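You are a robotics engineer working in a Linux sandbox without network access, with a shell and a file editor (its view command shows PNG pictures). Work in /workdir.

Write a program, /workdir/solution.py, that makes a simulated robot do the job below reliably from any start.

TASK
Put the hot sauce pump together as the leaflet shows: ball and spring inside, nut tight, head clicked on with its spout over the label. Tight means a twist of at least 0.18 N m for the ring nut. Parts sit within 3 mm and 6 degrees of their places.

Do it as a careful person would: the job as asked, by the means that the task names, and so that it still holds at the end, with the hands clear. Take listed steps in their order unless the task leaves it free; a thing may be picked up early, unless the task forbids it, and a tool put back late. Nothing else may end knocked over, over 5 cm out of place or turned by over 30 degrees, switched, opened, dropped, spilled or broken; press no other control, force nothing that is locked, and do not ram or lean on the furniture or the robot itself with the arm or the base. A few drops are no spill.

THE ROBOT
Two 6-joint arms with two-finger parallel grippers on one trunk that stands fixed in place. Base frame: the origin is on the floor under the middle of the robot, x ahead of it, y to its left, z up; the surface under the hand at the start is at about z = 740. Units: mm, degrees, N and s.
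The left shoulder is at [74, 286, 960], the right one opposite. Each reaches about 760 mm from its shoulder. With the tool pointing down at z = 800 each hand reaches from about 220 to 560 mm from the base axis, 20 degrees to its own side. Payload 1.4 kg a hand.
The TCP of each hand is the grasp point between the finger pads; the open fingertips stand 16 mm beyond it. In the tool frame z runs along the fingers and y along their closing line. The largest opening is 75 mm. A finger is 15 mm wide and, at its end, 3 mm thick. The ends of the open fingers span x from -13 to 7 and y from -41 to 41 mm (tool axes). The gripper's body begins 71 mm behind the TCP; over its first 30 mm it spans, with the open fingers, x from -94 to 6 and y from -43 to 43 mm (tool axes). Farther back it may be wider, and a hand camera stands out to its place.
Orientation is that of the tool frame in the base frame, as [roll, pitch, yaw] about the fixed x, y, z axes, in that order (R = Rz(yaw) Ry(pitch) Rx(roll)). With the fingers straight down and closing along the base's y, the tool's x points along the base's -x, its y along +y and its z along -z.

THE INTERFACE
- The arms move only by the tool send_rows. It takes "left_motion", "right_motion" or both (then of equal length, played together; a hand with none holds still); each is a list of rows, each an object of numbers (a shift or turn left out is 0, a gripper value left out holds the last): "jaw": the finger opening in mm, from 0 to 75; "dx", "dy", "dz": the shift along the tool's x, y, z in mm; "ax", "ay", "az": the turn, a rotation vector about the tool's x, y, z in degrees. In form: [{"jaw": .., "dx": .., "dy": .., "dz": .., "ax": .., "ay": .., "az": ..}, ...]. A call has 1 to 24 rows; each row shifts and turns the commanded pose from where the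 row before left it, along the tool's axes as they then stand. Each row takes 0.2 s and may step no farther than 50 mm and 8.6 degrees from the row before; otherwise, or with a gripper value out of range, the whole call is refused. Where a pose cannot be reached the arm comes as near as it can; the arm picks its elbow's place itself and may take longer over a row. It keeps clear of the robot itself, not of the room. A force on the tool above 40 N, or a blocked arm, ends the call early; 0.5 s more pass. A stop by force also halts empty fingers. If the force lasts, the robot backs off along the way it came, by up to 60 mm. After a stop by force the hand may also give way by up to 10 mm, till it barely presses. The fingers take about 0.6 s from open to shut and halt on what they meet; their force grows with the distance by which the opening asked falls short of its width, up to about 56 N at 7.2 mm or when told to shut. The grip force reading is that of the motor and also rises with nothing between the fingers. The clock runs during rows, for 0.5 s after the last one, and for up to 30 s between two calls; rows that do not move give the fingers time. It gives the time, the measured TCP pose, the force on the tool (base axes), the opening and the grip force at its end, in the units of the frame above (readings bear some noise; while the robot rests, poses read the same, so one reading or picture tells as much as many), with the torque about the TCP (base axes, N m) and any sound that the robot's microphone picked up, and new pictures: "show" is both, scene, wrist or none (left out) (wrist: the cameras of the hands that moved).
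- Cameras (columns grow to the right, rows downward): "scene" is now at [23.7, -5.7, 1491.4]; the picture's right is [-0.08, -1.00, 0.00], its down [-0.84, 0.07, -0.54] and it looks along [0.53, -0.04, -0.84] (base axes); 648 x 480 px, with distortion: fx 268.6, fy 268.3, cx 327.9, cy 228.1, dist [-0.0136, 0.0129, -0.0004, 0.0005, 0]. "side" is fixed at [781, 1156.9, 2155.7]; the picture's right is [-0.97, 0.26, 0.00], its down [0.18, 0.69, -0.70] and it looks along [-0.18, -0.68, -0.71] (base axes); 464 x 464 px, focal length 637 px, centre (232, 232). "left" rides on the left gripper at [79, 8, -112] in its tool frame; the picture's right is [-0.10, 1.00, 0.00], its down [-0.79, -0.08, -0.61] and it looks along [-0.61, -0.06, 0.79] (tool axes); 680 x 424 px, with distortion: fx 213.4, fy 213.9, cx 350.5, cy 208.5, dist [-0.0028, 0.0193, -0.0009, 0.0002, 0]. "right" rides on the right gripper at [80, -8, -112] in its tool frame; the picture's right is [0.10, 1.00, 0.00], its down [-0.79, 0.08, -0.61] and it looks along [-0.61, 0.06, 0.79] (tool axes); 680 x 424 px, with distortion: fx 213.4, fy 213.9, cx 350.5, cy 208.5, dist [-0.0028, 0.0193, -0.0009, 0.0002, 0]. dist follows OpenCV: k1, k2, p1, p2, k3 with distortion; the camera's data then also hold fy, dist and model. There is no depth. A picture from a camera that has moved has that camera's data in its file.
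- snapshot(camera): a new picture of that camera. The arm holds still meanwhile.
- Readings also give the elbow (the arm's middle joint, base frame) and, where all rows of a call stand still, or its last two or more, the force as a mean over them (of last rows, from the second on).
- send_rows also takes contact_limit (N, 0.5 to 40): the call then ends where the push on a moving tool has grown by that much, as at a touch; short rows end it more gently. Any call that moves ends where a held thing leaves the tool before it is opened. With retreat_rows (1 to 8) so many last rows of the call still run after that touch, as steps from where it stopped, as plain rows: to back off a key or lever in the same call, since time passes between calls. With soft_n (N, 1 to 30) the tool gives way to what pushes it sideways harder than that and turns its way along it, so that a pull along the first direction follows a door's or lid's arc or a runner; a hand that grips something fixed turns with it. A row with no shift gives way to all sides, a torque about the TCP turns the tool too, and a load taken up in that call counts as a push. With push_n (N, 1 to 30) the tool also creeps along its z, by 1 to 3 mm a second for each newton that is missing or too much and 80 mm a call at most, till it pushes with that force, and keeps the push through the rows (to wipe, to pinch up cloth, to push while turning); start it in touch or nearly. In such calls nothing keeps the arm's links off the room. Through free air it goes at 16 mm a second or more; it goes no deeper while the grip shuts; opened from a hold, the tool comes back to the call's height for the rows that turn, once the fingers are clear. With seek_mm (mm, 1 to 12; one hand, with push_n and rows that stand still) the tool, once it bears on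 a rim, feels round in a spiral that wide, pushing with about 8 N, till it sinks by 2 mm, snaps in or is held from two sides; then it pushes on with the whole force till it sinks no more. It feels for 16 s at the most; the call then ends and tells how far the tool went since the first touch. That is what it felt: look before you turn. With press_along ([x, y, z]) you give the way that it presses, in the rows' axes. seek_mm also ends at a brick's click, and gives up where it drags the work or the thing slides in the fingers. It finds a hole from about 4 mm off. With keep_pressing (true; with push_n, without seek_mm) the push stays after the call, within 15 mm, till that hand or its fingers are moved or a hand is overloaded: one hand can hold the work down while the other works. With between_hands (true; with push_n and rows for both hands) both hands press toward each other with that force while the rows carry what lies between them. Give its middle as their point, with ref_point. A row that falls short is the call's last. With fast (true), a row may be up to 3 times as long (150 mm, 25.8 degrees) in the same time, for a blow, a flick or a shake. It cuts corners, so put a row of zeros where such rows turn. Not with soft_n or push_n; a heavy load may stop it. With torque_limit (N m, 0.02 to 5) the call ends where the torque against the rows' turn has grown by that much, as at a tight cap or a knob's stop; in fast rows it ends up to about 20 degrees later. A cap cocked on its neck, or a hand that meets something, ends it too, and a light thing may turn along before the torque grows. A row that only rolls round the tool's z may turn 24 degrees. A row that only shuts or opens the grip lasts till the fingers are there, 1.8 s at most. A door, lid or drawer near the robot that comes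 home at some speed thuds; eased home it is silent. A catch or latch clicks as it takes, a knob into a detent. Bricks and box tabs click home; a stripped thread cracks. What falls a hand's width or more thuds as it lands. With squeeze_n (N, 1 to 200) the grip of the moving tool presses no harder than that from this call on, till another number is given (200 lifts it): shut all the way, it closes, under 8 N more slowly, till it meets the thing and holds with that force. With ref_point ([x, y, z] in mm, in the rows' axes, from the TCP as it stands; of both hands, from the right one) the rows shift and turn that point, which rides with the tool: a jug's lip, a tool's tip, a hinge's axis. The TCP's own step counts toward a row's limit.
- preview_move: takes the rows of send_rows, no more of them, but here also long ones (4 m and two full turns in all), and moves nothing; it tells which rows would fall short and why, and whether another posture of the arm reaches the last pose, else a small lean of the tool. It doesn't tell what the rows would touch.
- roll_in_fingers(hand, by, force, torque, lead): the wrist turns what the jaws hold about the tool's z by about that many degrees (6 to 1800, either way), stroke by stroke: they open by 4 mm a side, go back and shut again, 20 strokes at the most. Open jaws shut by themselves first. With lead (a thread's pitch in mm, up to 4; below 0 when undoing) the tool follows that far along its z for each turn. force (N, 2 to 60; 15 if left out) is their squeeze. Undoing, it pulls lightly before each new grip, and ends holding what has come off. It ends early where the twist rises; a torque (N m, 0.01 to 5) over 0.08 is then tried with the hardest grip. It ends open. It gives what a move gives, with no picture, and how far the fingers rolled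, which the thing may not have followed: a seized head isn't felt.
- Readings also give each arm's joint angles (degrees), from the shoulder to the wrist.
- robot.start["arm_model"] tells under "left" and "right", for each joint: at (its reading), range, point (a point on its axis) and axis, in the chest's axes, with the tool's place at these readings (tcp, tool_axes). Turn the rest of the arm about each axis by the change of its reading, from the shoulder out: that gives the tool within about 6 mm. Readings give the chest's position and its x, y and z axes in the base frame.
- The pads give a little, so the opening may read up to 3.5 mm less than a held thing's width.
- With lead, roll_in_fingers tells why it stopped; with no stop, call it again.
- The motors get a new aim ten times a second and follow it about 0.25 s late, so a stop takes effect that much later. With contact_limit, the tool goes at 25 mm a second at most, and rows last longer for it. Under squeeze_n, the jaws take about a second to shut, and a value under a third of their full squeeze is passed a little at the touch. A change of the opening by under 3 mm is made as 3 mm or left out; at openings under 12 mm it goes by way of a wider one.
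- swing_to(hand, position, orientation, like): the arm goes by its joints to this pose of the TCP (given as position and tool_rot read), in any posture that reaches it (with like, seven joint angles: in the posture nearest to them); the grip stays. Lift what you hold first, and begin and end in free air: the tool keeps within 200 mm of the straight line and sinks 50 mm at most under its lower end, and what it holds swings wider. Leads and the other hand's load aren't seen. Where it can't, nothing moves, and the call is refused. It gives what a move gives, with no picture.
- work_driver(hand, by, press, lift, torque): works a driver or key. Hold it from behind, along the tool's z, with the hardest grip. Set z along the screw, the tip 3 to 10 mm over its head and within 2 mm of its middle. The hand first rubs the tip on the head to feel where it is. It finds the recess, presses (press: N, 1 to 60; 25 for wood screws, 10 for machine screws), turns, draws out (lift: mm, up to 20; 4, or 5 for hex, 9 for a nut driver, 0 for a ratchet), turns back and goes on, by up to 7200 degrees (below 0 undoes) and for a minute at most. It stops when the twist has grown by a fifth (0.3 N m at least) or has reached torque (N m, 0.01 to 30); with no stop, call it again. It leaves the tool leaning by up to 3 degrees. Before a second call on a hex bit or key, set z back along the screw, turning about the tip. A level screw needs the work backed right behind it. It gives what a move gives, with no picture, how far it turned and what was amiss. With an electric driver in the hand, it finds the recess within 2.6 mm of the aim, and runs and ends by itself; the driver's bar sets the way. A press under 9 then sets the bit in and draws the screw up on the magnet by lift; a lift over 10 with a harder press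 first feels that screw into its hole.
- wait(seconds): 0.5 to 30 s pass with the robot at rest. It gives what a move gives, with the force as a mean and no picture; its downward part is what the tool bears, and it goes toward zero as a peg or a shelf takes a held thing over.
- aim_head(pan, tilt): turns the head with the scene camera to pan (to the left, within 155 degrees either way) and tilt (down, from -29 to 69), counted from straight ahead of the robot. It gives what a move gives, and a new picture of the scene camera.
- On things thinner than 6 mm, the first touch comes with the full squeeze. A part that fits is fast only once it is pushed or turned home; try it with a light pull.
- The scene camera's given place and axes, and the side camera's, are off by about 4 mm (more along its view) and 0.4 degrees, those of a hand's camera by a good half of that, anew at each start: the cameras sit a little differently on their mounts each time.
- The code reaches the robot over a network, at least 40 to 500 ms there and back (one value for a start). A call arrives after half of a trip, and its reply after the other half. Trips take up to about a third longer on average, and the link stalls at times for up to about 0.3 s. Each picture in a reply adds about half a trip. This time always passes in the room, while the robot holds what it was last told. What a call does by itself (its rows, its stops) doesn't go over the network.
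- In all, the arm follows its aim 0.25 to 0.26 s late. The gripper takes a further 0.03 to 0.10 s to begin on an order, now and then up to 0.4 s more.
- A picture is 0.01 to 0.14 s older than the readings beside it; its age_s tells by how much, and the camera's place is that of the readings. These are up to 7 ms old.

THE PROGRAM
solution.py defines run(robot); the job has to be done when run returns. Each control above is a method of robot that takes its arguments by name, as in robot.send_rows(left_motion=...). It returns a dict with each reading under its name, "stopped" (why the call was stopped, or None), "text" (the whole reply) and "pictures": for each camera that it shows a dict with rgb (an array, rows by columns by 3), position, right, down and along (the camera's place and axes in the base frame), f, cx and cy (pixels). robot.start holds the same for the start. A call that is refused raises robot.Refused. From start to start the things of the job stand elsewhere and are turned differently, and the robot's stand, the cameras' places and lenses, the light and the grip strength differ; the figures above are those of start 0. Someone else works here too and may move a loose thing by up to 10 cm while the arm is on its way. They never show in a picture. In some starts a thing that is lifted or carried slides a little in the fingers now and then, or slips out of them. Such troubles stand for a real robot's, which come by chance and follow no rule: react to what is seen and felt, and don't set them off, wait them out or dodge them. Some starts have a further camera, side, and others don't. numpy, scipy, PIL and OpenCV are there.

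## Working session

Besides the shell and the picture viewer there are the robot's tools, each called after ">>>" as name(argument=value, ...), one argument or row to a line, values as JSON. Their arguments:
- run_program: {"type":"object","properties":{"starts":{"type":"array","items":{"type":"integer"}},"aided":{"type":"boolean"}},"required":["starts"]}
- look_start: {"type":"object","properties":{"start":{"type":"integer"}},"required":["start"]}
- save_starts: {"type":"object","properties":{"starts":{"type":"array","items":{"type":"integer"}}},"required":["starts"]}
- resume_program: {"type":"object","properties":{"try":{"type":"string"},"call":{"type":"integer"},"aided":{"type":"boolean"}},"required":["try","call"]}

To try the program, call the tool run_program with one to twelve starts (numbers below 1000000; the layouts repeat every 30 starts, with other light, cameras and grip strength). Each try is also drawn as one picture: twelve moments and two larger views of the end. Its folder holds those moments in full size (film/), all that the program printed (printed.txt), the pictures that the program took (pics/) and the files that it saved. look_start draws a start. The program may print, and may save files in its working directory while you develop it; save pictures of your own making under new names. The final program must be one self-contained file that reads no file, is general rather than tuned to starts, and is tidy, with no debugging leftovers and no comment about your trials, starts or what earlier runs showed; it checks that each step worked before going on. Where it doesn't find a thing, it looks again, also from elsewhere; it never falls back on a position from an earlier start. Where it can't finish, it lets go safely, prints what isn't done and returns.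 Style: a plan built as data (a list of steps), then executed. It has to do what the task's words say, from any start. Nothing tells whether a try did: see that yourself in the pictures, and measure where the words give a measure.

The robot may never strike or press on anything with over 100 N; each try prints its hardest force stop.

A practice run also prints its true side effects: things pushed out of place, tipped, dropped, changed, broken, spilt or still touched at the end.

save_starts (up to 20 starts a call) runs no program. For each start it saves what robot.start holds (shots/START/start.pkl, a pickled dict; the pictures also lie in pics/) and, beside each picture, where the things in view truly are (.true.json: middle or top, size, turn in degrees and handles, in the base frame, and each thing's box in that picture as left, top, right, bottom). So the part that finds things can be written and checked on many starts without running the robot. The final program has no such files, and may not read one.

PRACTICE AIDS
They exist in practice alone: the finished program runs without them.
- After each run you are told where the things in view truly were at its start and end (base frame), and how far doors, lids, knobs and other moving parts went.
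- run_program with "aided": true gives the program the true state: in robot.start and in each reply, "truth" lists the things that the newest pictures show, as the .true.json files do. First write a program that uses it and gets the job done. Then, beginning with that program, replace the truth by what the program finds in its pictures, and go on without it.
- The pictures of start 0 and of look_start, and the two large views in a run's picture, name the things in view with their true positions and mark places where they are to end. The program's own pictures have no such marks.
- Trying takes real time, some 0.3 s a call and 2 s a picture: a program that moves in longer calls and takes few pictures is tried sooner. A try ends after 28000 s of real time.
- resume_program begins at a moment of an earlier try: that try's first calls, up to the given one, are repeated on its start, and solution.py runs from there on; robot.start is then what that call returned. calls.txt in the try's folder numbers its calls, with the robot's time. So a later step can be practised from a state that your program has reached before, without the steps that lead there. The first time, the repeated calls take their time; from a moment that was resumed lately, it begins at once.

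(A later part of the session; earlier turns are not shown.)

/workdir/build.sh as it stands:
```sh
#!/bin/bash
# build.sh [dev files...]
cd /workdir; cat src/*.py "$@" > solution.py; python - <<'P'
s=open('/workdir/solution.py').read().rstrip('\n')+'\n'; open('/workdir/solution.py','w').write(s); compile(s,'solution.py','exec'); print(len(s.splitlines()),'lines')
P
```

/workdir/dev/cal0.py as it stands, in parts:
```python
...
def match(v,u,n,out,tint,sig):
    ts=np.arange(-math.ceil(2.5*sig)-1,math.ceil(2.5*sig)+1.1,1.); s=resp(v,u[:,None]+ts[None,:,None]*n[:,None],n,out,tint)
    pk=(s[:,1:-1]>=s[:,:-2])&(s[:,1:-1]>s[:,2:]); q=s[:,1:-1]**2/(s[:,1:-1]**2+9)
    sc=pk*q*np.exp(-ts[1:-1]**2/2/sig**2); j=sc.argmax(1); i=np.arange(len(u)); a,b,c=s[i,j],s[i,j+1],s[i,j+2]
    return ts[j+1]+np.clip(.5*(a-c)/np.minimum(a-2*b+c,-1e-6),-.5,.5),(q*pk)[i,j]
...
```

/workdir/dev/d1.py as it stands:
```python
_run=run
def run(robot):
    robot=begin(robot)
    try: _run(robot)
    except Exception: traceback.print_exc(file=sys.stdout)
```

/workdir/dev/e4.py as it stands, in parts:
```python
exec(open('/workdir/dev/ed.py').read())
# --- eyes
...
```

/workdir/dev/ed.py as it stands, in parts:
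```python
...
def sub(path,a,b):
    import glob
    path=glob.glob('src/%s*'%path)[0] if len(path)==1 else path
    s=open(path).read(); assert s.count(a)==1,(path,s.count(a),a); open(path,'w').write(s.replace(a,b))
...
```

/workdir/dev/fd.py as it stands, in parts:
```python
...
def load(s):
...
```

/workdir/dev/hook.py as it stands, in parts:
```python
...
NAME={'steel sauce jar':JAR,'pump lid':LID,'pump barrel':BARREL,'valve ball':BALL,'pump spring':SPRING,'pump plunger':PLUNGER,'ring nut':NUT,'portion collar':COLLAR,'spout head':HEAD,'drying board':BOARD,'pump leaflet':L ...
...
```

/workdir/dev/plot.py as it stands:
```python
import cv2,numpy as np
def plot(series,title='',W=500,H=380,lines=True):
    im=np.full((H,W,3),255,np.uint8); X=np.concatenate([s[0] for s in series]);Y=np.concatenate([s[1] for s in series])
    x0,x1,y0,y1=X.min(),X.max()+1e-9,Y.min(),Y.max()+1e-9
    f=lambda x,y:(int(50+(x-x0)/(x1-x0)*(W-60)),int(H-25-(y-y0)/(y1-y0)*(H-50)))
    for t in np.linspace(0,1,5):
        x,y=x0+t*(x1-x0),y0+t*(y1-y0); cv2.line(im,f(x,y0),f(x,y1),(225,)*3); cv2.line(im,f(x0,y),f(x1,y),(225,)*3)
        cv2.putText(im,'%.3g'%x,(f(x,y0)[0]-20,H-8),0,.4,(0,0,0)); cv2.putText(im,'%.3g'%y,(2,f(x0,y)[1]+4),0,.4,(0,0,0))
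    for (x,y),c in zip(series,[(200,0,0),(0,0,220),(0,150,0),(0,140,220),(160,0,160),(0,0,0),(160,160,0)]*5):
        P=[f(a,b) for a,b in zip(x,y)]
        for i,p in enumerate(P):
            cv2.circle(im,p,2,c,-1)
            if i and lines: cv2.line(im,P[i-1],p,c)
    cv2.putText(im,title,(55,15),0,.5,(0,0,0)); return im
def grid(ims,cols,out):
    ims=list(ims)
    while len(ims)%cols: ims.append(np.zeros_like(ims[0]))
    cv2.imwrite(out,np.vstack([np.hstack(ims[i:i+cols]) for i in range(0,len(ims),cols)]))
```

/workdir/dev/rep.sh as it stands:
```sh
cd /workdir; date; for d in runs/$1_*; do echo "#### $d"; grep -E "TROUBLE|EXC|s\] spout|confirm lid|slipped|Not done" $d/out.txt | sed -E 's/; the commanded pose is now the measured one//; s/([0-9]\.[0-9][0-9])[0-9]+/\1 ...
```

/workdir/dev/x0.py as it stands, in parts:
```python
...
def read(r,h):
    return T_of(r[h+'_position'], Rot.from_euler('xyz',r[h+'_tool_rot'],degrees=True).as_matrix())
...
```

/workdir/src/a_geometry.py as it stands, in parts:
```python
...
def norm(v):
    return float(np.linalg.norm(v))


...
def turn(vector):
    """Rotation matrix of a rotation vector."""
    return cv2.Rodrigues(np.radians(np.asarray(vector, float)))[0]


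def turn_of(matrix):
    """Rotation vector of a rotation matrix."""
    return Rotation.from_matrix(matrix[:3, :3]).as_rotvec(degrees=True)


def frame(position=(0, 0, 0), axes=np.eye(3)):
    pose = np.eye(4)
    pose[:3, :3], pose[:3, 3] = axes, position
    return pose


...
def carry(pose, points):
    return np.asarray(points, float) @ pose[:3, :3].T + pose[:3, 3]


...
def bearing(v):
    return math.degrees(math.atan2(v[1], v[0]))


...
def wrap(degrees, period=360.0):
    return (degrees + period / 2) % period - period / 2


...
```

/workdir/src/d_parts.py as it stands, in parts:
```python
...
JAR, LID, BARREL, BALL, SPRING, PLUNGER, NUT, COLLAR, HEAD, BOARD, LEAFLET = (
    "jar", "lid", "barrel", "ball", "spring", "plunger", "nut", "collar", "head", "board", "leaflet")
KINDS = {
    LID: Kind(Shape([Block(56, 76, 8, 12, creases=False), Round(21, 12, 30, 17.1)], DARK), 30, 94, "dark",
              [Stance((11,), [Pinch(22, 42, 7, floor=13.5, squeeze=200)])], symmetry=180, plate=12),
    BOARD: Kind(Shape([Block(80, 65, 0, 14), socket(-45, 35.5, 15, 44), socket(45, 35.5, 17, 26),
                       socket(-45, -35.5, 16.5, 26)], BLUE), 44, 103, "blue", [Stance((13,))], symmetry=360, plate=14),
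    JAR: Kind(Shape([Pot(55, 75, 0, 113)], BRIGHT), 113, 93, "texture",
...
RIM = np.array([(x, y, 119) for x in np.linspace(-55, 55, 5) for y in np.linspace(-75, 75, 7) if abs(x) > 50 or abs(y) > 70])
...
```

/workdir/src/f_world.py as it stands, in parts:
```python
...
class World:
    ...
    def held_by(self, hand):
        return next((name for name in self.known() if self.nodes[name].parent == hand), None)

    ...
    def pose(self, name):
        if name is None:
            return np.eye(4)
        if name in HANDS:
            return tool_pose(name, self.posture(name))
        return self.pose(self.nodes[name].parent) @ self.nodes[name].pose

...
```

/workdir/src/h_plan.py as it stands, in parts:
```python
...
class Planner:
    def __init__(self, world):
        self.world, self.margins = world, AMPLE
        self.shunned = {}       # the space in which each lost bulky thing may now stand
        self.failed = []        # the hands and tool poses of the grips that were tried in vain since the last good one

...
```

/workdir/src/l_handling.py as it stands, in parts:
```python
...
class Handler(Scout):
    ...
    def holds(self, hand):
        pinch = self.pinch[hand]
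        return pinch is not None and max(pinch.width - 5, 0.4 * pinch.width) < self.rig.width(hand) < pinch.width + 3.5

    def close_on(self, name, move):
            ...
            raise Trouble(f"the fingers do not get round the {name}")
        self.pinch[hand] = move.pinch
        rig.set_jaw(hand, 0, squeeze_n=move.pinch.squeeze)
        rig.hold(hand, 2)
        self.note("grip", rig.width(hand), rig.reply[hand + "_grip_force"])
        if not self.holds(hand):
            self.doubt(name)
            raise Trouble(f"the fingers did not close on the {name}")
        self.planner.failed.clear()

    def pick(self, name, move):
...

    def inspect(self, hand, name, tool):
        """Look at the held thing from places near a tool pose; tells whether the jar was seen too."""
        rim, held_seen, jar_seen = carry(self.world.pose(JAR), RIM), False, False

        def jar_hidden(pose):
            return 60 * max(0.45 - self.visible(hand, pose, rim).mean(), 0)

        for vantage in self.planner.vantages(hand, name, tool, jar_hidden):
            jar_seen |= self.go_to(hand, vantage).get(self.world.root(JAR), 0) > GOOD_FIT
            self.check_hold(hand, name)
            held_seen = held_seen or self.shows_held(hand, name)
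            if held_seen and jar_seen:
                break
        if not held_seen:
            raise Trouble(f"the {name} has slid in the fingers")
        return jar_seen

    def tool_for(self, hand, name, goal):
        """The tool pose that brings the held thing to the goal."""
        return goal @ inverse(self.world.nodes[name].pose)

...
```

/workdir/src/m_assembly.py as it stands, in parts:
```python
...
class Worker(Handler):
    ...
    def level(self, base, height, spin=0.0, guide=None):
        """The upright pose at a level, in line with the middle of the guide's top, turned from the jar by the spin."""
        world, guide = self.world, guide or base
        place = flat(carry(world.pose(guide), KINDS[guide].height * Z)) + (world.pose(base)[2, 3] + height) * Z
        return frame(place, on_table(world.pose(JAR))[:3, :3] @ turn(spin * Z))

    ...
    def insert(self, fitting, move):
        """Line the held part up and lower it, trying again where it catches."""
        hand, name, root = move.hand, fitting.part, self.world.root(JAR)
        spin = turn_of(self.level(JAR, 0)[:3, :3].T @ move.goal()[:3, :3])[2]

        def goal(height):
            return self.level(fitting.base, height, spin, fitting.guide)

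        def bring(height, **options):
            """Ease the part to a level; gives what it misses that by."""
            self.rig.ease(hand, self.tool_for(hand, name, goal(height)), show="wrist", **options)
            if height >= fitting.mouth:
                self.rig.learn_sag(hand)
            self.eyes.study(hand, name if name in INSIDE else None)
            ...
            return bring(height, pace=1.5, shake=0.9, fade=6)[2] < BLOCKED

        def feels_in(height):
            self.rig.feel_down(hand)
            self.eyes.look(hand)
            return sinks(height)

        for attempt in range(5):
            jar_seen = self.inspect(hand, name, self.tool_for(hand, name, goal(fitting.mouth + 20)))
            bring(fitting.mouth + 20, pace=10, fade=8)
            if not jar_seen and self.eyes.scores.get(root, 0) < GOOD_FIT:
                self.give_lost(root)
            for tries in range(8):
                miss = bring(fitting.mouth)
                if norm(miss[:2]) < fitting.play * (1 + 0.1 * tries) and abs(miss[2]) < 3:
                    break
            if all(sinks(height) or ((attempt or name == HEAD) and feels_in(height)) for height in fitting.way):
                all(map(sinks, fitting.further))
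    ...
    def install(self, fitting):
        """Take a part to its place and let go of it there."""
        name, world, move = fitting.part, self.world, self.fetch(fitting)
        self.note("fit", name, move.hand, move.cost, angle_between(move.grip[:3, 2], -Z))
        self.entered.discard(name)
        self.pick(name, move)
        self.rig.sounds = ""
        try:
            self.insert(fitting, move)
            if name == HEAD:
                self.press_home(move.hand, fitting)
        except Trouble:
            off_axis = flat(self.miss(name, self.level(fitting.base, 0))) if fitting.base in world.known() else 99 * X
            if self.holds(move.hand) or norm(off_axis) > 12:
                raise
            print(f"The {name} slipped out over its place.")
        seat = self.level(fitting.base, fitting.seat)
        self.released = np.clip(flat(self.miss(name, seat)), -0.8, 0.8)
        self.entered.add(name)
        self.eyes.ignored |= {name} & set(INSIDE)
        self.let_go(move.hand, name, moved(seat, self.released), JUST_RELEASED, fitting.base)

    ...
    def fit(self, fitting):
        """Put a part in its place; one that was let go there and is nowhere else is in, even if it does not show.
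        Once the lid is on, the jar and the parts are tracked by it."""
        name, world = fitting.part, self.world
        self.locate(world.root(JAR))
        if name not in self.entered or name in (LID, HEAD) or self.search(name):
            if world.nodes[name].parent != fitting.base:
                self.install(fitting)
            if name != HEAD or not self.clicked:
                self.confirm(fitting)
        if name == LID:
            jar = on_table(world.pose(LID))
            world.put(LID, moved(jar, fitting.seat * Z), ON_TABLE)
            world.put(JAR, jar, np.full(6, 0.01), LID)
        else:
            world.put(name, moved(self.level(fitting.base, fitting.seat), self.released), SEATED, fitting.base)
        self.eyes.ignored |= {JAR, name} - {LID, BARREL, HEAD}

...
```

```bash
cd /workdir && rm -f w[0-9]*.pkl o[0-9]*.jpg && ls && echo "Eyes.study=_study; World.fit=_fit" >> dev/seq.py && cat > dev/lu2.py <<'E'
exec(open('/workdir/dev/base.py').read())
import re
d='/workdir/runs/048_start159'
L=open(d+'/out.txt').read().split('===== put the lid')[1].split('=====')[0].splitlines(); T={}; n=0
for l in L:
    m=re.match(r'\s+pic (\d+) (\w) (.*)',l)
    if m:
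        h,rep,w=pickle.load(open('%s/w%03d.pkl'%(d,int(m[1])),'rb'))
        for t in rep.get('truth') or []: T[NAME.get(t['name'])]=t
        if w.held_by(h)==LID:
            n+=1
            if n<26: print(m[1],m[3][:40],'| lid est-true',(w.pose(LID)[:2,3]-T[LID]['centre'][:2]).round(1),round(wrap(bearing(w.pose(LID)[:3,0])-T[LID]['yaw'],180),1),'jar',(w.pose(JAR)[:2,3]-T[JAR]['centre'][:2]).round(1),round(wrap(bearing(w.pose(JAR)[:3,0])-T[JAR]['yaw'],180),1),'true yaws',T[LID]['yaw'],T[JAR]['yaw'],'inhand',turn_of(w.nodes[LID].pose@frame(axes=turn(180*X))).round(1))
    elif 'brought 106' in l and n<26: print(l[:70])
E
python dev/lu2.py
```

```text
bak
build.sh
dev
pics
runs
shots
solution.py
src
start0
tab.py
v
48 lid 0.61 jar 0.56 | lid est-true [ 15.5 -12.4] -3.1 jar [ 12.3 -15.3] -6.3 true yaws -117.0 -101.0 inhand [ -0.6  -0.2 109.9]
49 lid 0.53 jar 0.55 barrel 0.27 | lid est-true [ 13.9 -13.7] -3.1 jar [ 12.1 -15.8] -5.5 true yaws -101.0 -101.0 inhand [ -0.6  -0.2 109.9]
50 lid 0.64 collar 0.73 barrel 0.67 spring  | lid est-true [  9.7 -12.3] -2.2 jar [  7.1 -14.5] -2.8 true yaws -99.0 -101.0 inhand [ -0.5  -0.2 109.7]
51 lid 0.66 collar 0.73 barrel 0.66 spring  | lid est-true [  9.4 -11.4] -2.4 jar [  6.6 -13.6] -2.8 true yaws -99.0 -101.0 inhand [ -0.5  -0.3 109.6]
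52 lid 0.65 collar 0.72 barrel 0.65 spring  | lid est-true [  9.4 -11.1] -2.3 jar [  6.4 -13.4] -2.8 true yaws -99.0 -101.0 inhand [ -0.6  -0.3 109.6]
53 lid 0.66 collar 0.71 barrel 0.67 spring  | lid est-true [  9.3 -11. ] -2.4 jar [  6.3 -13.3] -2.8 true yaws -99.0 -101.0 inhand [ -0.6  -0.3 109.6]
54 lid 0.66 collar 0.74 barrel 0.67 spring  | lid est-true [  9.8 -10.6] -3.7 jar [  6.3 -13.1] -2.8 true yaws -98.0 -101.0 inhand [ -0.6  -0.3 109.6]
  [128 438s] brought 106 [-0.6   0.84  7.88 -0.9   1.89  0.47]
55 lid 0.63 collar 0.71 barrel 0.69 spring  | lid est-true [  8.3 -10.4] -2.3 jar [  6.2 -13.1] -2.8 true yaws -99.0 -101.0 inhand [  1.9   1.  108.7]
56 lid 0.52 jar 0.57 barrel 0.44 | lid est-true [ 11.7 -10.2] -2.4 jar [  6.3 -13. ] -2.7 true yaws -99.0 -101.0 inhand [  1.9   1.  108.7]
57 lid 0.62 collar 0.73 barrel 0.68 spring  | lid est-true [  9.1 -10.3] -2.8 jar [  9.2 -10.7] -2.3 true yaws -98.0 -101.0 inhand [  2.    1.  108.7]
58 lid 0.64 collar 0.71 barrel 0.66 spring  | lid est-true [ 9.6 -9.9] -2.8 jar [  9.1 -10.7] -2.2 true yaws -98.0 -101.0 inhand [  1.9   1.  108.7]
59 lid 0.61 collar 0.71 barrel 0.65 spring  | lid est-true [ 9.6 -9.8] -2.9 jar [  9.1 -10.7] -2.2 true yaws -98.0 -101.0 inhand [  1.9   1.  108.7]
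60 lid 0.60 collar 0.71 barrel 0.67 spring  | lid est-true [ 9.7 -9.9] -3.3 jar [  9.1 -10.7] -2.2 true yaws -98.0 -101.0 inhand [  1.9   1.  108.7]
  [137 472s] brought 106 [-0.66 -1.62  8.36 -1.11  0.8  -0.09]
61 lid 0.64 collar 0.70 barrel 0.70 spring  | lid est-true [  9.7 -10.1] -4.3 jar [  9.  -10.7] -2.2 true yaws -97.0 -101.0 inhand [  3.    1.4 108.1]
62 lid 0.61 collar 0.71 barrel 0.67 spring  | lid est-true [  8.4 -10.6] -2.7 jar [  9.  -10.7] -2.2 true yaws -98.0 -101.0 inhand [  3.9   3.2 106. ]
  [141 498s] brought 106 [-2.74 -1.71  9.82 -1.04  0.61  0.17]
63 lid 0.61 collar 0.66 barrel 0.67 spring  | lid est-true [  9.2 -10. ] -2.8 jar [  9.  -10.8] -2.2 true yaws -98.0 -101.0 inhand [  3.9   3.2 106. ]
64 lid 0.53 jar 0.59 | lid est-true [ 11.8 -10.3] -2.9 jar [  9.  -10.7] -2.2 true yaws -98.0 -101.0 inhand [  3.9   3.2 106. ]
65 lid 0.60 collar 0.70 barrel 0.66 spring  | lid est-true [10.1 -9.1] -2.7 jar [  8.9 -11. ] -2.2 true yaws -98.0 -101.0 inhand [  4.1   3.3 106. ]
66 lid 0.62 collar 0.69 barrel 0.68 spring  | lid est-true [  8.6 -11.1] -2.6 jar [  8.8 -11. ] -2.2 true yaws -98.0 -101.0 inhand [  4.1   3.3 106. ]
67 lid 0.62 collar 0.69 barrel 0.67 spring  | lid est-true [  8.8 -10.5] -2.2 jar [  8.8 -11. ] -2.2 true yaws -99.0 -101.0 inhand [  4.1   3.3 106. ]
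  [149 528s] brought 106 [-0.19 -2.87  8.63 -1.28 -0.06 -0.42]
68 lid 0.58 jar 0.65 collar 0.70 barrel 0.6 | lid est-true [  9.2 -10.4] -2.7 jar [  8.8 -11. ] -2.2 true yaws -99.0 -101.0 inhand [  4.1   3.3 106. ]
69 lid 0.60 collar 0.71 barrel 0.68 spring  | lid est-true [ 8.9 -9.7] -2.4 jar [  9.2 -10.3] -2.1 true yaws -99.0 -101.0 inhand [  7.    4.5 105.8]
  [153 553s] brought 106 [-0.58 -5.88  8.06 -1.95  0.25 -0.84]
70 lid 0.61 collar 0.72 barrel 0.67 spring  | lid est-true [ 9.5 -9.6] -2.6 jar [  9.2 -10.4] -2.1 true yaws -98.0 -101.0 inhand [  7.    4.5 105.8]
71 lid 0.57 jar 0.61 barrel 0.42 | lid est-true [ 12.1 -10.2] -2.7 jar [  9.2 -10.4] -2.1 true yaws -98.0 -101.0 inhand [  7.    4.5 105.8]
72 lid 0.61 collar 0.66 barrel 0.68 spring  | lid est-true [ 10.  -10.1] -2.6 jar [  9.3 -10.7] -2.1 true yaws -98.0 -101.0 inhand [  7.1   4.6 105.7]
```

```bash
cd /workdir && cat dev/ed.py && python - <<'E'
exec(open('/workdir/dev/ed.py').read())
sub('m',"""        spin = turn_of(self.level(JAR, 0)[:3, :3].T @ move.goal()[:3, :3])[2]
""","""        spin = turn_of(self.level(JAR, 0)[:3, :3].T @ move.goal()[:3, :3])[2]
        spin -= wrap(spin, KINDS[name].symmetry or 1)
""")
sub('m',"""            jar_seen = self.inspect(hand, name, self.tool_for(hand, name, goal(fitting.mouth + 20)))
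""","""            looks = 2 if attempt or name == LID else 1
            jar_seen = self.inspect(hand, name, self.tool_for(hand, name, goal(fitting.mouth + 20)), looks)
""")
sub('m',"""            if self.holds(move.hand) or norm(off_axis) > 12:
                raise
""","""            if self.holds(move.hand) or norm(off_axis) > 12:
                self.planner.failed.append((move.hand, move.tool))
                raise
""")
sub('m',"{JAR, name} - {LID, BARREL, HEAD}","{JAR, name} - {LID, BARREL, PLUNGER, HEAD}")
sub('l','''    def inspect(self, hand, name, tool):
        """Look at the held thing from places near a tool pose; tells whether the jar was seen too."""
        rim, held_seen, jar_seen = carry(self.world.pose(JAR), RIM), False, False
''','''    def inspect(self, hand, name, tool, looks):
        """Look at the held thing from places near a tool pose, and so many times at the jar; tells whether that was seen."""
        rim, held_seen, jar_seen = carry(self.world.pose(JAR), RIM), False, 0
''')
sub('l',"jar_seen |= self.go_to","jar_seen += self.go_to")
sub('l',"            if held_seen and jar_seen:\n","            if held_seen and jar_seen >= looks:\n")
sub('l',"        return jar_seen\n","        return jar_seen > 0\n")
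sub('l',"        self.planner.failed.clear()\n","        self.planner.failed.pop()\n")
sub('h',"# the hands and tool poses of the grips that were tried in vain since the last good one","# the hands and tool poses at which a grip or a fitting was tried in vain")
E
cat src/j_find.py
```

```text
import os; os.chdir('/workdir')
def sub(path,a,b):
    import glob
    path=glob.glob('src/%s*'%path)[0] if len(path)==1 else path
    s=open(path).read(); assert s.count(a)==1,(path,s.count(a),a); open(path,'w').write(s.replace(a,b))
def cut(path,a,b,new):
    import glob
    path=glob.glob('src/%s*'%path)[0] if len(path)==1 else path
    s=open(path).read(); i=s.index(a); j=s.index(b,i) if b else len(s); open(path,'w').write(s[:i]+new+s[j:])
# --------------------------------------------------------------------------- finding things
# Each picture's cue is laid over level slices above the table and averaged with the other pictures'.
# Where a slice shows the thing's cross-section, its edges are fitted to tell whether it is really there.

CELL = 3.0
GROUND = np.stack(np.meshgrid(*[np.arange(low, high, CELL) for low, high in WORK_AREA.T], [TABLE], indexing="ij"), -1)[:, :, 0]
SEARCH_RANGE = 680.0
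LEAFLET_FROM = 560.0
LEAFLET_YAWS = np.arange(-125, -55, 2.5)


def cue_image(view, cue, table_colour):
    red, green, blue = np.moveaxis(view.colour / table_colour + 0.05, -1, 0)
    if cue == "dark":
        return step_up(-np.maximum.reduce([red, green, blue]), -0.72, 0.1)
    if cue == "white":
        return step_up(np.minimum.reduce([red, green, blue]), 1.22, 0.1)
    if cue == "red":
        return step_up(1 - green / red, 0.3, 0.1) * step_up(blue / green, 0.8, 0.1)
    if cue == "blue":
        return step_up(1 - red / blue, 0.25, 0.1)
    if cue == "bench":
        return np.maximum(step_up(1 - blue / red, 0.2, 0.08), step_up(1 - np.maximum(red, blue) / green, 0.1, 0.05))
    texture, pale = step_up(view.texture(1.2), 0.55, 0.3), view.colour.min(2) + 20
    if cue == "glint":
        glint = step_up(pale / cv2.morphologyEx(pale, cv2.MORPH_OPEN, disc(13)), 1.13, 0.07)
        return texture * cv2.dilate(glint * step_up(red / blue, 0.78, 0.08) * step_up(green / red, 0.8, 0.08), disc(3))
    if cue == "pale":
        patch = step_up(pale / cv2.morphologyEx(pale, cv2.MORPH_OPEN, np.ones((55, 55))), 1.17, 0.07)
        return np.maximum(texture, patch * cue_image(view, "white", table_colour))
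    return texture


def poses_in(name, stance):
    """The poses in which a thing may rest over the origin in a stance."""
    yaws = np.arange(0, 360, 15) if stance.tilt % 180 and name != HEAD else np.arange(0, KINDS[name].symmetry or 1, 7.5)
    return [frame(axes=turn(yaw * Z)) @ stance_pose(name, stance) for yaw in (LEAFLET_YAWS if name == LEAFLET else yaws)]


def cross_section(name, pose, level):
    """Weights that compare a slice's cells within the thing with those around it."""
    kind = KINDS[name]
    reach = int((max(kind.radius, kind.height / 2 * is_fallen(pose)) + 24) / CELL)
    cells = CELL * np.stack(np.mgrid[-reach:reach + 1, -reach:reach + 1], -1)
    shape = Shape(kind.shape.solids[:1]) if name in BULKY else kind.shape
    outside = shape.distance(carry(inverse(pose), np.dstack([cells, np.full(cells.shape[:2], level)])))
    within, around = outside < 1, (outside > 7) & (outside < 17)
    return (within / within.sum()).astype(np.float32), (around / around.sum()).astype(np.float32)


def slice_at(cells, evidence):
    """The share of the pictures that show the cue, and that show a bench, at each cell."""
    sums = np.tile((0.02, 0.0, 0.1), cells.shape[:2] + (1,))
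    for view, back, images in evidence:
        ahead = carry(back, cells)
        distance = np.linalg.norm(ahead, axis=-1)
        seen = (distance < SEARCH_RANGE) & (ahead[..., 2] > 0.42 * distance)
        values = sampled(images, view.pixels(ahead[seen]))
        values[:, :2] *= values[:, 2:]
        sums[seen] += values * nearness(distance[seen])[:, None]
    return (sums[..., :2] / sums[..., 2:]).astype(np.float32)


def nearness(distance):
    return (400 / np.maximum(distance, 240)) ** 2


@dataclass
class Shot:
    hand: str
    joints: np.ndarray
    view: View


@dataclass
class Candidate:
    pose: np.ndarray
    match: float        # how well the slices show it
    score: float = 0.0  # how well its edges fit
    spread: tuple = ON_TABLE
    misled: int = 0     # how often the fingers have gone there in vain

    def rating(self):
        doubts = 0.12 * self.misled + 0.08 * (self.spread is PROPPED)
        return self.score * min(self.match / 0.27, 1) + 0.25 * self.match - doubts


def distinct(name, a, b):
    """Whether two poses of a thing differ by more than a fit would make up."""
    kind = KINDS[name]
    step = gap(a @ frame(kind.height / 2 * Z), b @ frame(kind.height / 2 * Z))
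    turned = max(abs(wrap(step[5], kind.symmetry)) if kind.symmetry else 0, angle_between(a[:3, 2], b[:3, 2]))
    return norm(np.r_[step[:3] / 22, turned / 45]) > 1


class Finder:
    def __init__(self, world):
        self.world = world
        self.misses = {name: [] for name in KINDS}      # the poses at which the fingers have not found each thing

    def floors(self, name):
        """The cells of each level surface on which a thing may stand, and which of them are free."""
        world = self.world
        others = world.standing()
        raised = -world.nodes[JAR].pose[2, 3] if world.nodes[JAR].parent == name else 0.0
        bare = GROUND[..., 0] > LEAFLET_FROM if name == LEAFLET else world.within_table(GROUND) > -8
        floors = [(GROUND + raised * Z, bare)]
        for other in others:
            if KINDS[other].plate and name not in BULKY:
                pose = world.pose(other)
                i, j = np.maximum((pose[:2, 3] - 130 - WORK_AREA[0]) // CELL, 0).astype(int)
                cells = GROUND[i:i + 87, j:j + 87] + (pose[2, 3] + KINDS[other].plate - TABLE) * Z
                floors.append((cells, KINDS[other].shape.solids[0].across(carry(inverse(pose), cells)) < 4))
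        for cells, free in floors:
            for other in others:
                free &= KINDS[other].shape.distance(carry(inverse(world.pose(other)), cells + 7 * Z)) > 3.5
        return floors

    def unexplained(self, shot, cue):
        """The part of a picture that shows neither the gripper nor anything known, flat tops apart."""
        world, free = self.world, shot.view.free.copy()
        for name in world.known():
            pose, kind = inverse(world.camera_at(shot)) @ world.pose(name), KINDS[name]
            for solid in kind.shape.solids[:1 if name == BOARD else None]:
                ahead = carry(pose, Shape([solid]).edges(inverse(pose)[:3, 3], 6.0)[0])
                ahead = ahead[(ahead[:, 2] > 20) & (np.linalg.norm(ahead[:, :2], axis=1) < 6 * ahead[:, 2])]
                if len(ahead) > 2:
                    hull = cv2.convexHull(np.round(shot.view.pixels(ahead)).astype(np.int32))
                    cv2.polylines(free, [hull], True, 0, 1 if cue == "glint" and name != JAR else 9)
                    if not (kind.plate and solid is kind.shape.solids[0] and cue != kind.cue):
                        cv2.fillConvexPoly(free, hull, 0)
        return free

    def evidence(self, shots, cue):
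        """For each picture: its view, the base frame in its camera's, and the images of the cue, of the benches
        beside the table and of what is unexplained."""
        found = []
        for shot in shots:
            table_colour = self.table_colour(shot)
            images = [cue_image(shot.view, key, table_colour) for key in (cue, "bench")] + [self.unexplained(shot, cue)]
            found.append((shot.view, inverse(self.world.camera_at(shot)), np.dstack(images).astype(np.float32)))
        return found

    def table_colour(self, shot):
        ahead = carry(inverse(self.world.camera_at(shot)), GROUND[20:160:6, 30:-30:6])
        pixels = shot.view.pixels(ahead[shot.view.shows(ahead)])
        return np.median(sampled(shot.view.colour, pixels) if len(pixels) > 20 else shot.view.colour[:200].reshape(-1, 3), 0)

    def table_corners(self, shots):
        """The work area, cut back to the table where the pictures show floor or benches in it."""
        off = slice_at(GROUND, self.evidence(shots, "dark")).max(-1)
        x, y, ((near, right), (far, left)) = GROUND[:, 0, 0], GROUND[0, :, 1], WORK_AREA
        x = x[(np.median(off[:, np.abs(y) < 400], 1) > 0.3) & (x < 400)]
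        y = y[np.median(off[np.abs(GROUND[:, 0, 0] - 450) < 130], 0) > 0.5]
        return np.array([(x.max(initial=near), y[y < -280].max(initial=right)), (far, y[y > 280].min(initial=left))])

    def guesses(self, name, shots, middle, radius):
        """The likeliest poses of a thing within the radius of a place: in each stance, or showing only its foot."""
        evidence, peaks = self.evidence(shots, KINDS[name].cue), {}
        stances = [stance for stance in KINDS[name].stances if stance.levels]
        for cells, free in self.floors(name):
            free &= np.linalg.norm((cells - middle)[..., :2], axis=-1) < radius
            slices = {z: slice_at(cells + z * Z, evidence) for z in {z for stance in stances for z in stance.levels}}
            for stance, pose in ((stance, pose) for stance in stances for pose in poses_in(name, stance)):
                sections = [cross_section(name, pose, level) for level in stance.levels]
                matches = [cv2.filter2D(slices[z][..., 0], -1, a - b) for z, (a, b) in zip(stance.levels, sections)]
                on_bench = cv2.filter2D(slices[stance.levels[0]][..., 1], -1, sections[0][1])
                sorts = {stance.tilt: np.mean(matches, 0)} | ({"foot": matches[0]} if len(matches) > 1 else {})
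                for sort, match in sorts.items():
                    match = free * (match - on_bench)
                    tops = (match == ndimage.maximum_filter(match, 9)) & (match > max(0.6 * match.max(), 0.12))
                    peaks.setdefault(sort, []).extend(Candidate(frame(cells[i, j]) @ pose, match[i, j])
                                                      for i, j in np.argwhere(tops[4:-4, 4:-4]) + 4)
        found = []
        for group in peaks.values():
            group.sort(key=lambda peak: -peak.match)
            room = len(found) + 4
            for peak in group:
                if len(found) < room and peak.match > 0.65 * group[0].match:
                    if all(distinct(name, peak.pose, other.pose) for other in found):
                        found.append(peak)
        return found

    def trial(self, name, pose, spread, shots, most):
        """The mean score of a thing in the pictures that show it best, and a copy of the world with it fitted to them.
        A single picture counts for half."""
        world = copy.deepcopy(self.world)
        world.put(name, pose, spread)
        kind, ranked, scores, weights = KINDS[name], [], [], []
        for shot in shots:
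            ahead = inverse(world.camera_at(shot)) @ pose
            if norm(ahead[:3, 3]) < SEARCH_RANGE:
                world.revisit(shot)
                share = edges_in(shot.view, kind.shape, ahead, world.blockers(camera_of(shot.hand), name), 6.0).share
                ranked.append((share ** 2 * nearness(norm(ahead[:3, 3])), shot))
        for weight, shot in sorted(ranked, key=lambda entry: -entry[0])[:most]:
            if weight > 0.08:
                world.revisit(shot)
                fit = world.fit(shot.view, shot.hand, name)
                weight = min(weight, fit.edges.share ** 2 * nearness(norm(fit.pose[:3, 3]))) if fit.score else weight
                if fit.score > GOOD_FIT:
                    world.absorb(shot.hand, name, fit)
                scores.append(fit.score)
                weights.append(weight)
        for hand in HANDS:
            world.revisit(Shot(hand, self.world.joints[hand], None))
        return np.dot(scores, weights) / (sum(weights) + 0.05) * min(len(scores) / 2, 1), world

    def rated(self, name, guess, shots, most=4):
        score, world = self.trial(name, guess.pose, guess.spread, shots, most)
        pose = world.pose(name)
        misled = sum(not distinct(name, pose, miss) for miss in self.misses[name])
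        return replace(guess, pose=pose, score=score + stance_of(name, pose).handicap, misled=misled)

    def candidates(self, name, shots, middle, radius):
        """The poses at which the pictures may show a thing that is not known, the best first."""
        found = [self.rated(name, guess, shots) for guess in self.guesses(name, shots, middle, radius)]
        return sorted(found, key=Candidate.rating, reverse=True)

    def reconsidered(self, name, found, shots):
        """The best of some doubtful candidates, each tried again shifted, and propped up on something."""
        variants = []
        for candidate, way in itertools.product(found, (X, Y, -X, -Y)):
            variants.append(replace(candidate, pose=moved(candidate.pose, 15 * way)))
            if name not in (BALL, JAR, BOARD):
                variants.append(replace(candidate, pose=nudged(candidate.pose, np.r_[9 * Z, 10 * way]), spread=PROPPED))
        variants = sorted((self.rated(name, variant, shots) for variant in variants), key=Candidate.rating)
        return max(found + [self.rated(name, variant, shots, 12) for variant in variants[-3:]], key=Candidate.rating)

    def accept(self, name, candidate, shots):
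        self.world.adopt(self.trial(name, candidate.pose, candidate.spread, shots, 12)[1])

    def label_vote(self, shots):
        """Above zero if the pictures show the label on the side of the jar where it is expected, or none opposite."""
        vote = 0.0
        for side in (1, -1):
            red, weight = 0.0, 0.0
            for shot in shots:
                pose = inverse(self.world.camera_at(shot)) @ self.world.pose(JAR)
                ahead = carry(pose, LABEL * (side, side, 1))
                facing = side * pose[:3, 1] @ unit(ahead.mean(0))
                seen = shot.view.shows(ahead)
                if facing > 0.1 and seen.sum() > 6:
                    image = cue_image(shot.view, "red", self.table_colour(shot))
                    red += facing * sampled(image, shot.view.pixels(ahead[seen])).sum() / len(seen)
                    weight += facing * seen.mean()
            vote += side * (red - 0.2 * weight) / max(weight, 1.0)
        return vote
```

```bash
cd /workdir && mkdir -p bak/15 && cp -r src/* bak/15/ && ./build.sh dev/hook.py dev/hook2.py dev/d1.py
```

```text
2801 lines
```

>>> run_program(
  starts=[164,167,176,169,170,171],
  aided=true,
)

```text
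start 164: the program ran to its end; ended at 1489 s after 449 calls; force stops 0; side effects: none; picture: runs/049_start164/film.png
truly, at the start (base frame, mm): steel sauce jar middle [472.0, -49.0, 796.0], turned -92.0 degrees; pump lid middle [345.0, 133.0, 755.0], turned -38.0 degrees; pump barrel middle [555.0, -391.0, 792.0], turned 29.0 degrees; valve ball middle [390.0, -399.0, 747.0], turned 135.0 degrees; pump spring middle [452.0, -353.0, 751.0], turned -5.0 degrees; pump plunger middle [380.0, -180.0, 780.0], turned 8.0 degrees; portion collar middle [386.0, 307.0, 747.0], turned -43.0 degrees; ring nut middle [610.0, -35.0, 750.0], turned 21.0 degrees; spout head middle [558.0, 275.0, 754.0], turned 8.0 degrees; drying board middle [473.0, -239.0, 762.0], turned -88.0 degrees
truly, at the end (base frame, mm): steel sauce jar middle [307.0, -69.0, 796.0], turned -90.0 degrees; pump lid middle [307.0, -69.0, 860.0], turned -91.0 degrees; pump barrel middle [308.0, -69.0, 826.0], turned 96.0 degrees; pump spring middle [307.0, -68.0, 825.0], turned 22.0 degrees; pump plunger middle [308.0, -68.0, 885.0], turned 122.0 degrees; portion collar middle [307.0, -68.0, 889.0], turned -102.0 degrees; ring nut middle [307.0, -69.0, 871.0], turned 10.0 degrees; spout head middle [265.0, -67.0, 926.0], turned -91.0 degrees; drying board middle [473.0, -239.0, 762.0], turned -88.0 degrees

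start 167: the program ran to its end; ended at 1280 s after 389 calls; force stops 0; side effects: none; picture: runs/049_start167/film.png
truly, at the start (base frame, mm): steel sauce jar middle [511.0, -22.0, 796.0], turned -3.0 degrees; pump lid middle [594.0, 153.0, 755.0], turned -101.0 degrees; pump barrel middle [483.0, -387.0, 792.0], turned 108.0 degrees; valve ball middle [533.0, -375.0, 747.0], turned -78.0 degrees; pump spring middle [596.0, -224.0, 774.0], turned -71.0 degrees; pump plunger middle [394.0, -113.0, 780.0], turned 32.0 degrees; portion collar middle [445.0, 161.0, 747.0], turned -2.0 degrees; ring nut middle [388.0, -199.0, 750.0], turned 0.0 degrees; spout head middle [313.0, -13.0, 754.0], turned -29.0 degrees; drying board middle [610.0, -217.0, 762.0], turned -116.0 degrees
truly, at the end (base frame, mm): steel sauce jar middle [297.0, 45.0, 796.0], turned -5.0 degrees; pump lid middle [297.0, 45.0, 860.0], turned 175.0 degrees; portion collar middle [296.0, 45.0, 889.0], turned -29.0 degrees; ring nut middle [297.0, 45.0, 871.0], turned 32.0 degrees; spout head middle [293.0, 3.0, 926.0], turned -5.0 degrees

start 176: the program ran to its end; ended at 1592 s after 464 calls; force stops 0; side effects: none; picture: runs/049_start176/film.png
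truly, at the start (base frame, mm): steel sauce jar middle [585.0, 15.0, 796.0], turned 70.0 degrees; pump lid middle [317.0, 107.0, 755.0], turned -114.0 degrees; pump barrel middle [480.0, -458.0, 792.0], turned 15.0 degrees; pump spring middle [585.0, -257.0, 760.0], turned -161.0 degrees; pump plunger middle [432.0, -271.0, 794.0], turned 0.0 degrees; portion collar middle [319.0, -116.0, 747.0], turned 41.0 degrees; ring nut middle [244.0, -314.0, 750.0], turned 157.0 degrees; spout head middle [449.0, 302.0, 754.0], turned 36.0 degrees; drying board middle [463.0, -261.0, 762.0], turned -86.0 degrees
truly, at the end (base frame, mm): steel sauce jar middle [331.0, 52.0, 796.0], turned 78.0 degrees; pump lid middle [331.0, 52.0, 860.0], turned -102.0 degrees; portion collar middle [331.0, 51.0, 889.0], turned 47.0 degrees; ring nut middle [331.0, 52.0, 871.0], turned 87.0 degrees; spout head middle [372.0, 42.0, 926.0], turned 78.0 degrees; drying board middle [463.0, -261.0, 762.0], turned -86.0 degrees

start 169: the program ran to its end; ended at 1359 s after 410 calls; force stops 0; side effects: none; picture: runs/049_start169/film.png
truly, at the start (base frame, mm): steel sauce jar middle [462.0, -58.0, 796.0], turned -95.0 degrees; pump lid middle [571.0, 221.0, 755.0], turned 179.0 degrees; pump barrel middle [346.0, -160.0, 792.0], turned -114.0 degrees; valve ball middle [439.0, -467.0, 747.0], turned 95.0 degrees; pump spring middle [465.0, -419.0, 760.0], turned -110.0 degrees; pump plunger middle [392.0, -438.0, 780.0], turned 112.0 degrees; portion collar middle [343.0, 32.0, 747.0], turned 43.0 degrees; ring nut middle [218.0, -191.0, 750.0], turned 3.0 degrees; spout head middle [598.0, -40.0, 754.0], turned 8.0 degrees; drying board middle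 [470.0, -280.0, 762.0], turned -90.0 degrees
truly, at the end (base frame, mm): steel sauce jar middle [310.0, -39.0, 796.0], turned -95.0 degrees; pump lid middle [310.0, -39.0, 860.0], turned 84.0 degrees; pump barrel middle [310.0, -39.0, 826.0], turned -95.0 degrees; pump spring middle [312.0, -39.0, 825.0], turned -43.0 degrees; pump plunger middle [310.0, -38.0, 885.0], turned 179.0 degrees; portion collar middle [310.0, -38.0, 889.0], turned 145.0 degrees; ring nut middle [310.0, -39.0, 871.0], turned -16.0 degrees; spout head middle [268.0, -34.0, 926.0], turned -96.0 degrees; drying board middle [470.0, -280.0, 762.0], turned -90.0 degrees

start 170: the program ran to its end; ended at 1569 s after 480 calls; force stops 0; side effects: none; picture: runs/049_start170/film.png
truly, at the start (base frame, mm): steel sauce jar middle [584.0, 60.0, 796.0], turned 46.0 degrees; pump lid middle [478.0, 280.0, 755.0], turned -78.0 degrees; pump barrel middle [417.0, -25.0, 792.0], turned -5.0 degrees; valve ball middle [401.0, -106.0, 747.0], turned 136.0 degrees; pump spring middle [423.0, -268.0, 760.0], turned 147.0 degrees; pump plunger middle [629.0, -195.0, 780.0], turned 26.0 degrees; portion collar middle [435.0, 102.0, 747.0], turned 42.0 degrees; ring nut middle [580.0, -340.0, 750.0], turned -124.0 degrees; spout head middle [695.0, 237.0, 754.0], turned 15.0 degrees; drying board middle [550.0, -160.0, 762.0], turned -113.0 degrees
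truly, at the end (base frame, mm): steel sauce jar middle [324.0, 59.0, 796.0], turned 43.0 degrees; pump lid middle [324.0, 59.0, 860.0], turned -138.0 degrees; portion collar middle [324.0, 59.0, 889.0], turned -19.0 degrees; ring nut middle [324.0, 59.0, 871.0], turned -73.0 degrees; spout head middle [352.0, 28.0, 927.0], turned 42.0 degrees

start 171: the program ran to its end; ended at 1408 s after 406 calls; force stops 0; side effects: none; picture: runs/049_start171/film.png
truly, at the start (base frame, mm): steel sauce jar middle [573.0, 64.0, 796.0], turned -10.0 degrees; pump lid middle [553.0, 256.0, 755.0], turned -120.0 degrees; pump barrel middle [562.0, -56.0, 792.0], turned -89.0 degrees; valve ball middle [335.0, -67.0, 747.0], turned 76.0 degrees; pump spring middle [471.0, -331.0, 760.0], turned 40.0 degrees; pump plunger middle [376.0, -200.0, 780.0], turned -45.0 degrees; portion collar middle [383.0, 136.0, 747.0], turned -4.0 degrees; ring nut middle [288.0, -311.0, 750.0], turned 162.0 degrees; spout head middle [399.0, 398.0, 754.0], turned -85.0 degrees; drying board middle [470.0, -130.0, 762.0], turned -90.0 degrees
truly, at the end (base frame, mm): steel sauce jar middle [335.0, 61.0, 796.0], turned -13.0 degrees; pump lid middle [335.0, 62.0, 860.0], turned -13.0 degrees; portion collar middle [335.0, 61.0, 889.0], turned -26.0 degrees; ring nut middle [335.0, 62.0, 871.0], turned -86.0 degrees; spout head middle [325.0, 20.0, 926.0], turned -13.0 degrees
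```

```bash
cd /workdir && bash dev/rep.sh 049; python dev/lu.py | grep 049; for d in runs/049_*; do grep -h "SOUND" $d/out.txt | sort | uniq -c | paste -sd' ' | cut -c1-250; done
```

```text
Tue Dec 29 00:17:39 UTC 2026
#### runs/049_start164
      1   [81 278s] confirm lid True 0.54 [-1.28  0.27  2.61  0.09  0.82 -0.37]
      1   [428 1438s] spout [ 0.65  0.69 -0.01 -1.86 -0.05 -1.32] 66.31
      1   [447 1483s] spout [ 1.08  1.02 -0.02 -1.82  0.29  0.32] 66.32
     | head [265, -67] z[910, 942] yaw-91.0 tilt1      | ball [309, -71] z[785, 801] yaw-166.0 tilt7 cpu 0
#### runs/049_start167
      1   [108 351s] confirm lid True 0.68 [-0.35  0.69  3.27  0.13  0.44 -0.75]
      1   [387 1274s] spout [ 0.84 -0.18 -0.    0.84  0.75  0.19] 66.62
     | head [293, 3] z[911, 941] yaw-5.0 tilt1      | ball [295, 44] z[785, 801] yaw-15.0 tilt4 cpu 0
#### runs/049_start169
      1   [96 320s] confirm lid True 0.84 [-0.41  0.18  1.97 -0.29  0.4   0.1 ]
      1   [408 1352s] spout [ 0.73  0.4  -0.   -1.54  0.19  0.62] 66.81
     | head [268, -34] z[910, 942] yaw-96.0 tilt2      | ball [309, -41] z[785, 801] yaw-162.0 tilt6 cpu 0
#### runs/049_start170
      1   !! TROUBLE the collar is not where it was @ give_lost < expect < close_on < pick < relay
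      1   [155 509s] confirm lid True 0.77 [-0.63 -0.18  3.18 -0.28  0.56 -0.02]
      1   !! TROUBLE the plunger does not sit right @ confirm < fit < carry_out < carry_out < run
      1   [478 1563s] spout [-0.26  0.2   0.   -0.06  0.1  -0.16] 66.99
     | head [352, 28] z[912, 941] yaw42.0 tilt0      | ball [325, 58] z[782, 804] yaw161.0 tilt36 cpu 0
#### runs/049_start171
      1   [125 435s] confirm lid True 0.67 [-1.58 -0.22  2.01 -0.07  0.64 -0.02]
      1   [404 1401s] spout [ 1.02  0.45 -0.    0.62 -1.31 -0.19] 66.24
     | head [325, 20] z[910, 942] yaw-13.0 tilt1      | ball [335, 63] z[783, 803] yaw68.0 tilt74 cpu 0
#### runs/049_start176
      1   [143 462s] confirm lid True 0.84 [ 1.05  0.02  1.61  0.33  0.28 -0.64]
      1   !! TROUBLE the nut does not show at its place @ confirm < fit < carry_out < carry_out < run
      1   [462 1586s] spout [ 0.52 -1.28 -0.01 -0.5   0.81  0.76] 66.70
     | head [372, 42] z[912, 941] yaw78.0 tilt0      | ball [329, 50] z[781, 805] yaw-38.0 tilt133 cpu 0
049_start164 l true [ 1. -1.  0.] err [ 0.5 -0.5  0.2] tilt 1 van [97. 90.] z 2.3 jaryaw -93.0
049_start167 l true [-2. -1.  0.] err [-2.4 -0.8  0.1] tilt 1 van [  35. -120.] z 8.3 jaryaw -5.0
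049_start167 l true [ 0. -1.  0.] err [ 0.2 -1.3  0. ] tilt 1 van [86. 26.] z 3.39 jaryaw -5.0
049_start169 l true [ 0. -1.  0.] err [ 0.2 -1.4  0.2] tilt 0 van [-25.  88.] z 2.59 jaryaw -95.0
049_start170 l true [-1. -2.  0.] err [-1.  -2.4 -0.2] tilt 0 van [-23.  88.] z 2.13 jaryaw 45.0
049_start171 l true [0. 0. 0.] err [0.1 0.  0.1] tilt 1 van [ 35. -31.] z 1.92 jaryaw -14.0
049_start176 l true [ 0. -2.  0.] err [ 0.3 -2.4  0.2] tilt 0 van [-34. 128.] z 6.32 jaryaw 78.0
049_start176 l true [0. 0. 0.] err [ 0.4 -1.5  0. ] tilt 0 van [36. 34.] z 1.55 jaryaw 78.0
      1    SOUND ['heard: snap']       1    SOUND ['heard: thud']
      1    SOUND ['heard: snap']
      1    SOUND ['heard: snap']
      1    SOUND ['heard: snap']       1    SOUND ['heard: thud']
      1    SOUND ['heard: snap']
      1    SOUND ['heard: snap']
```

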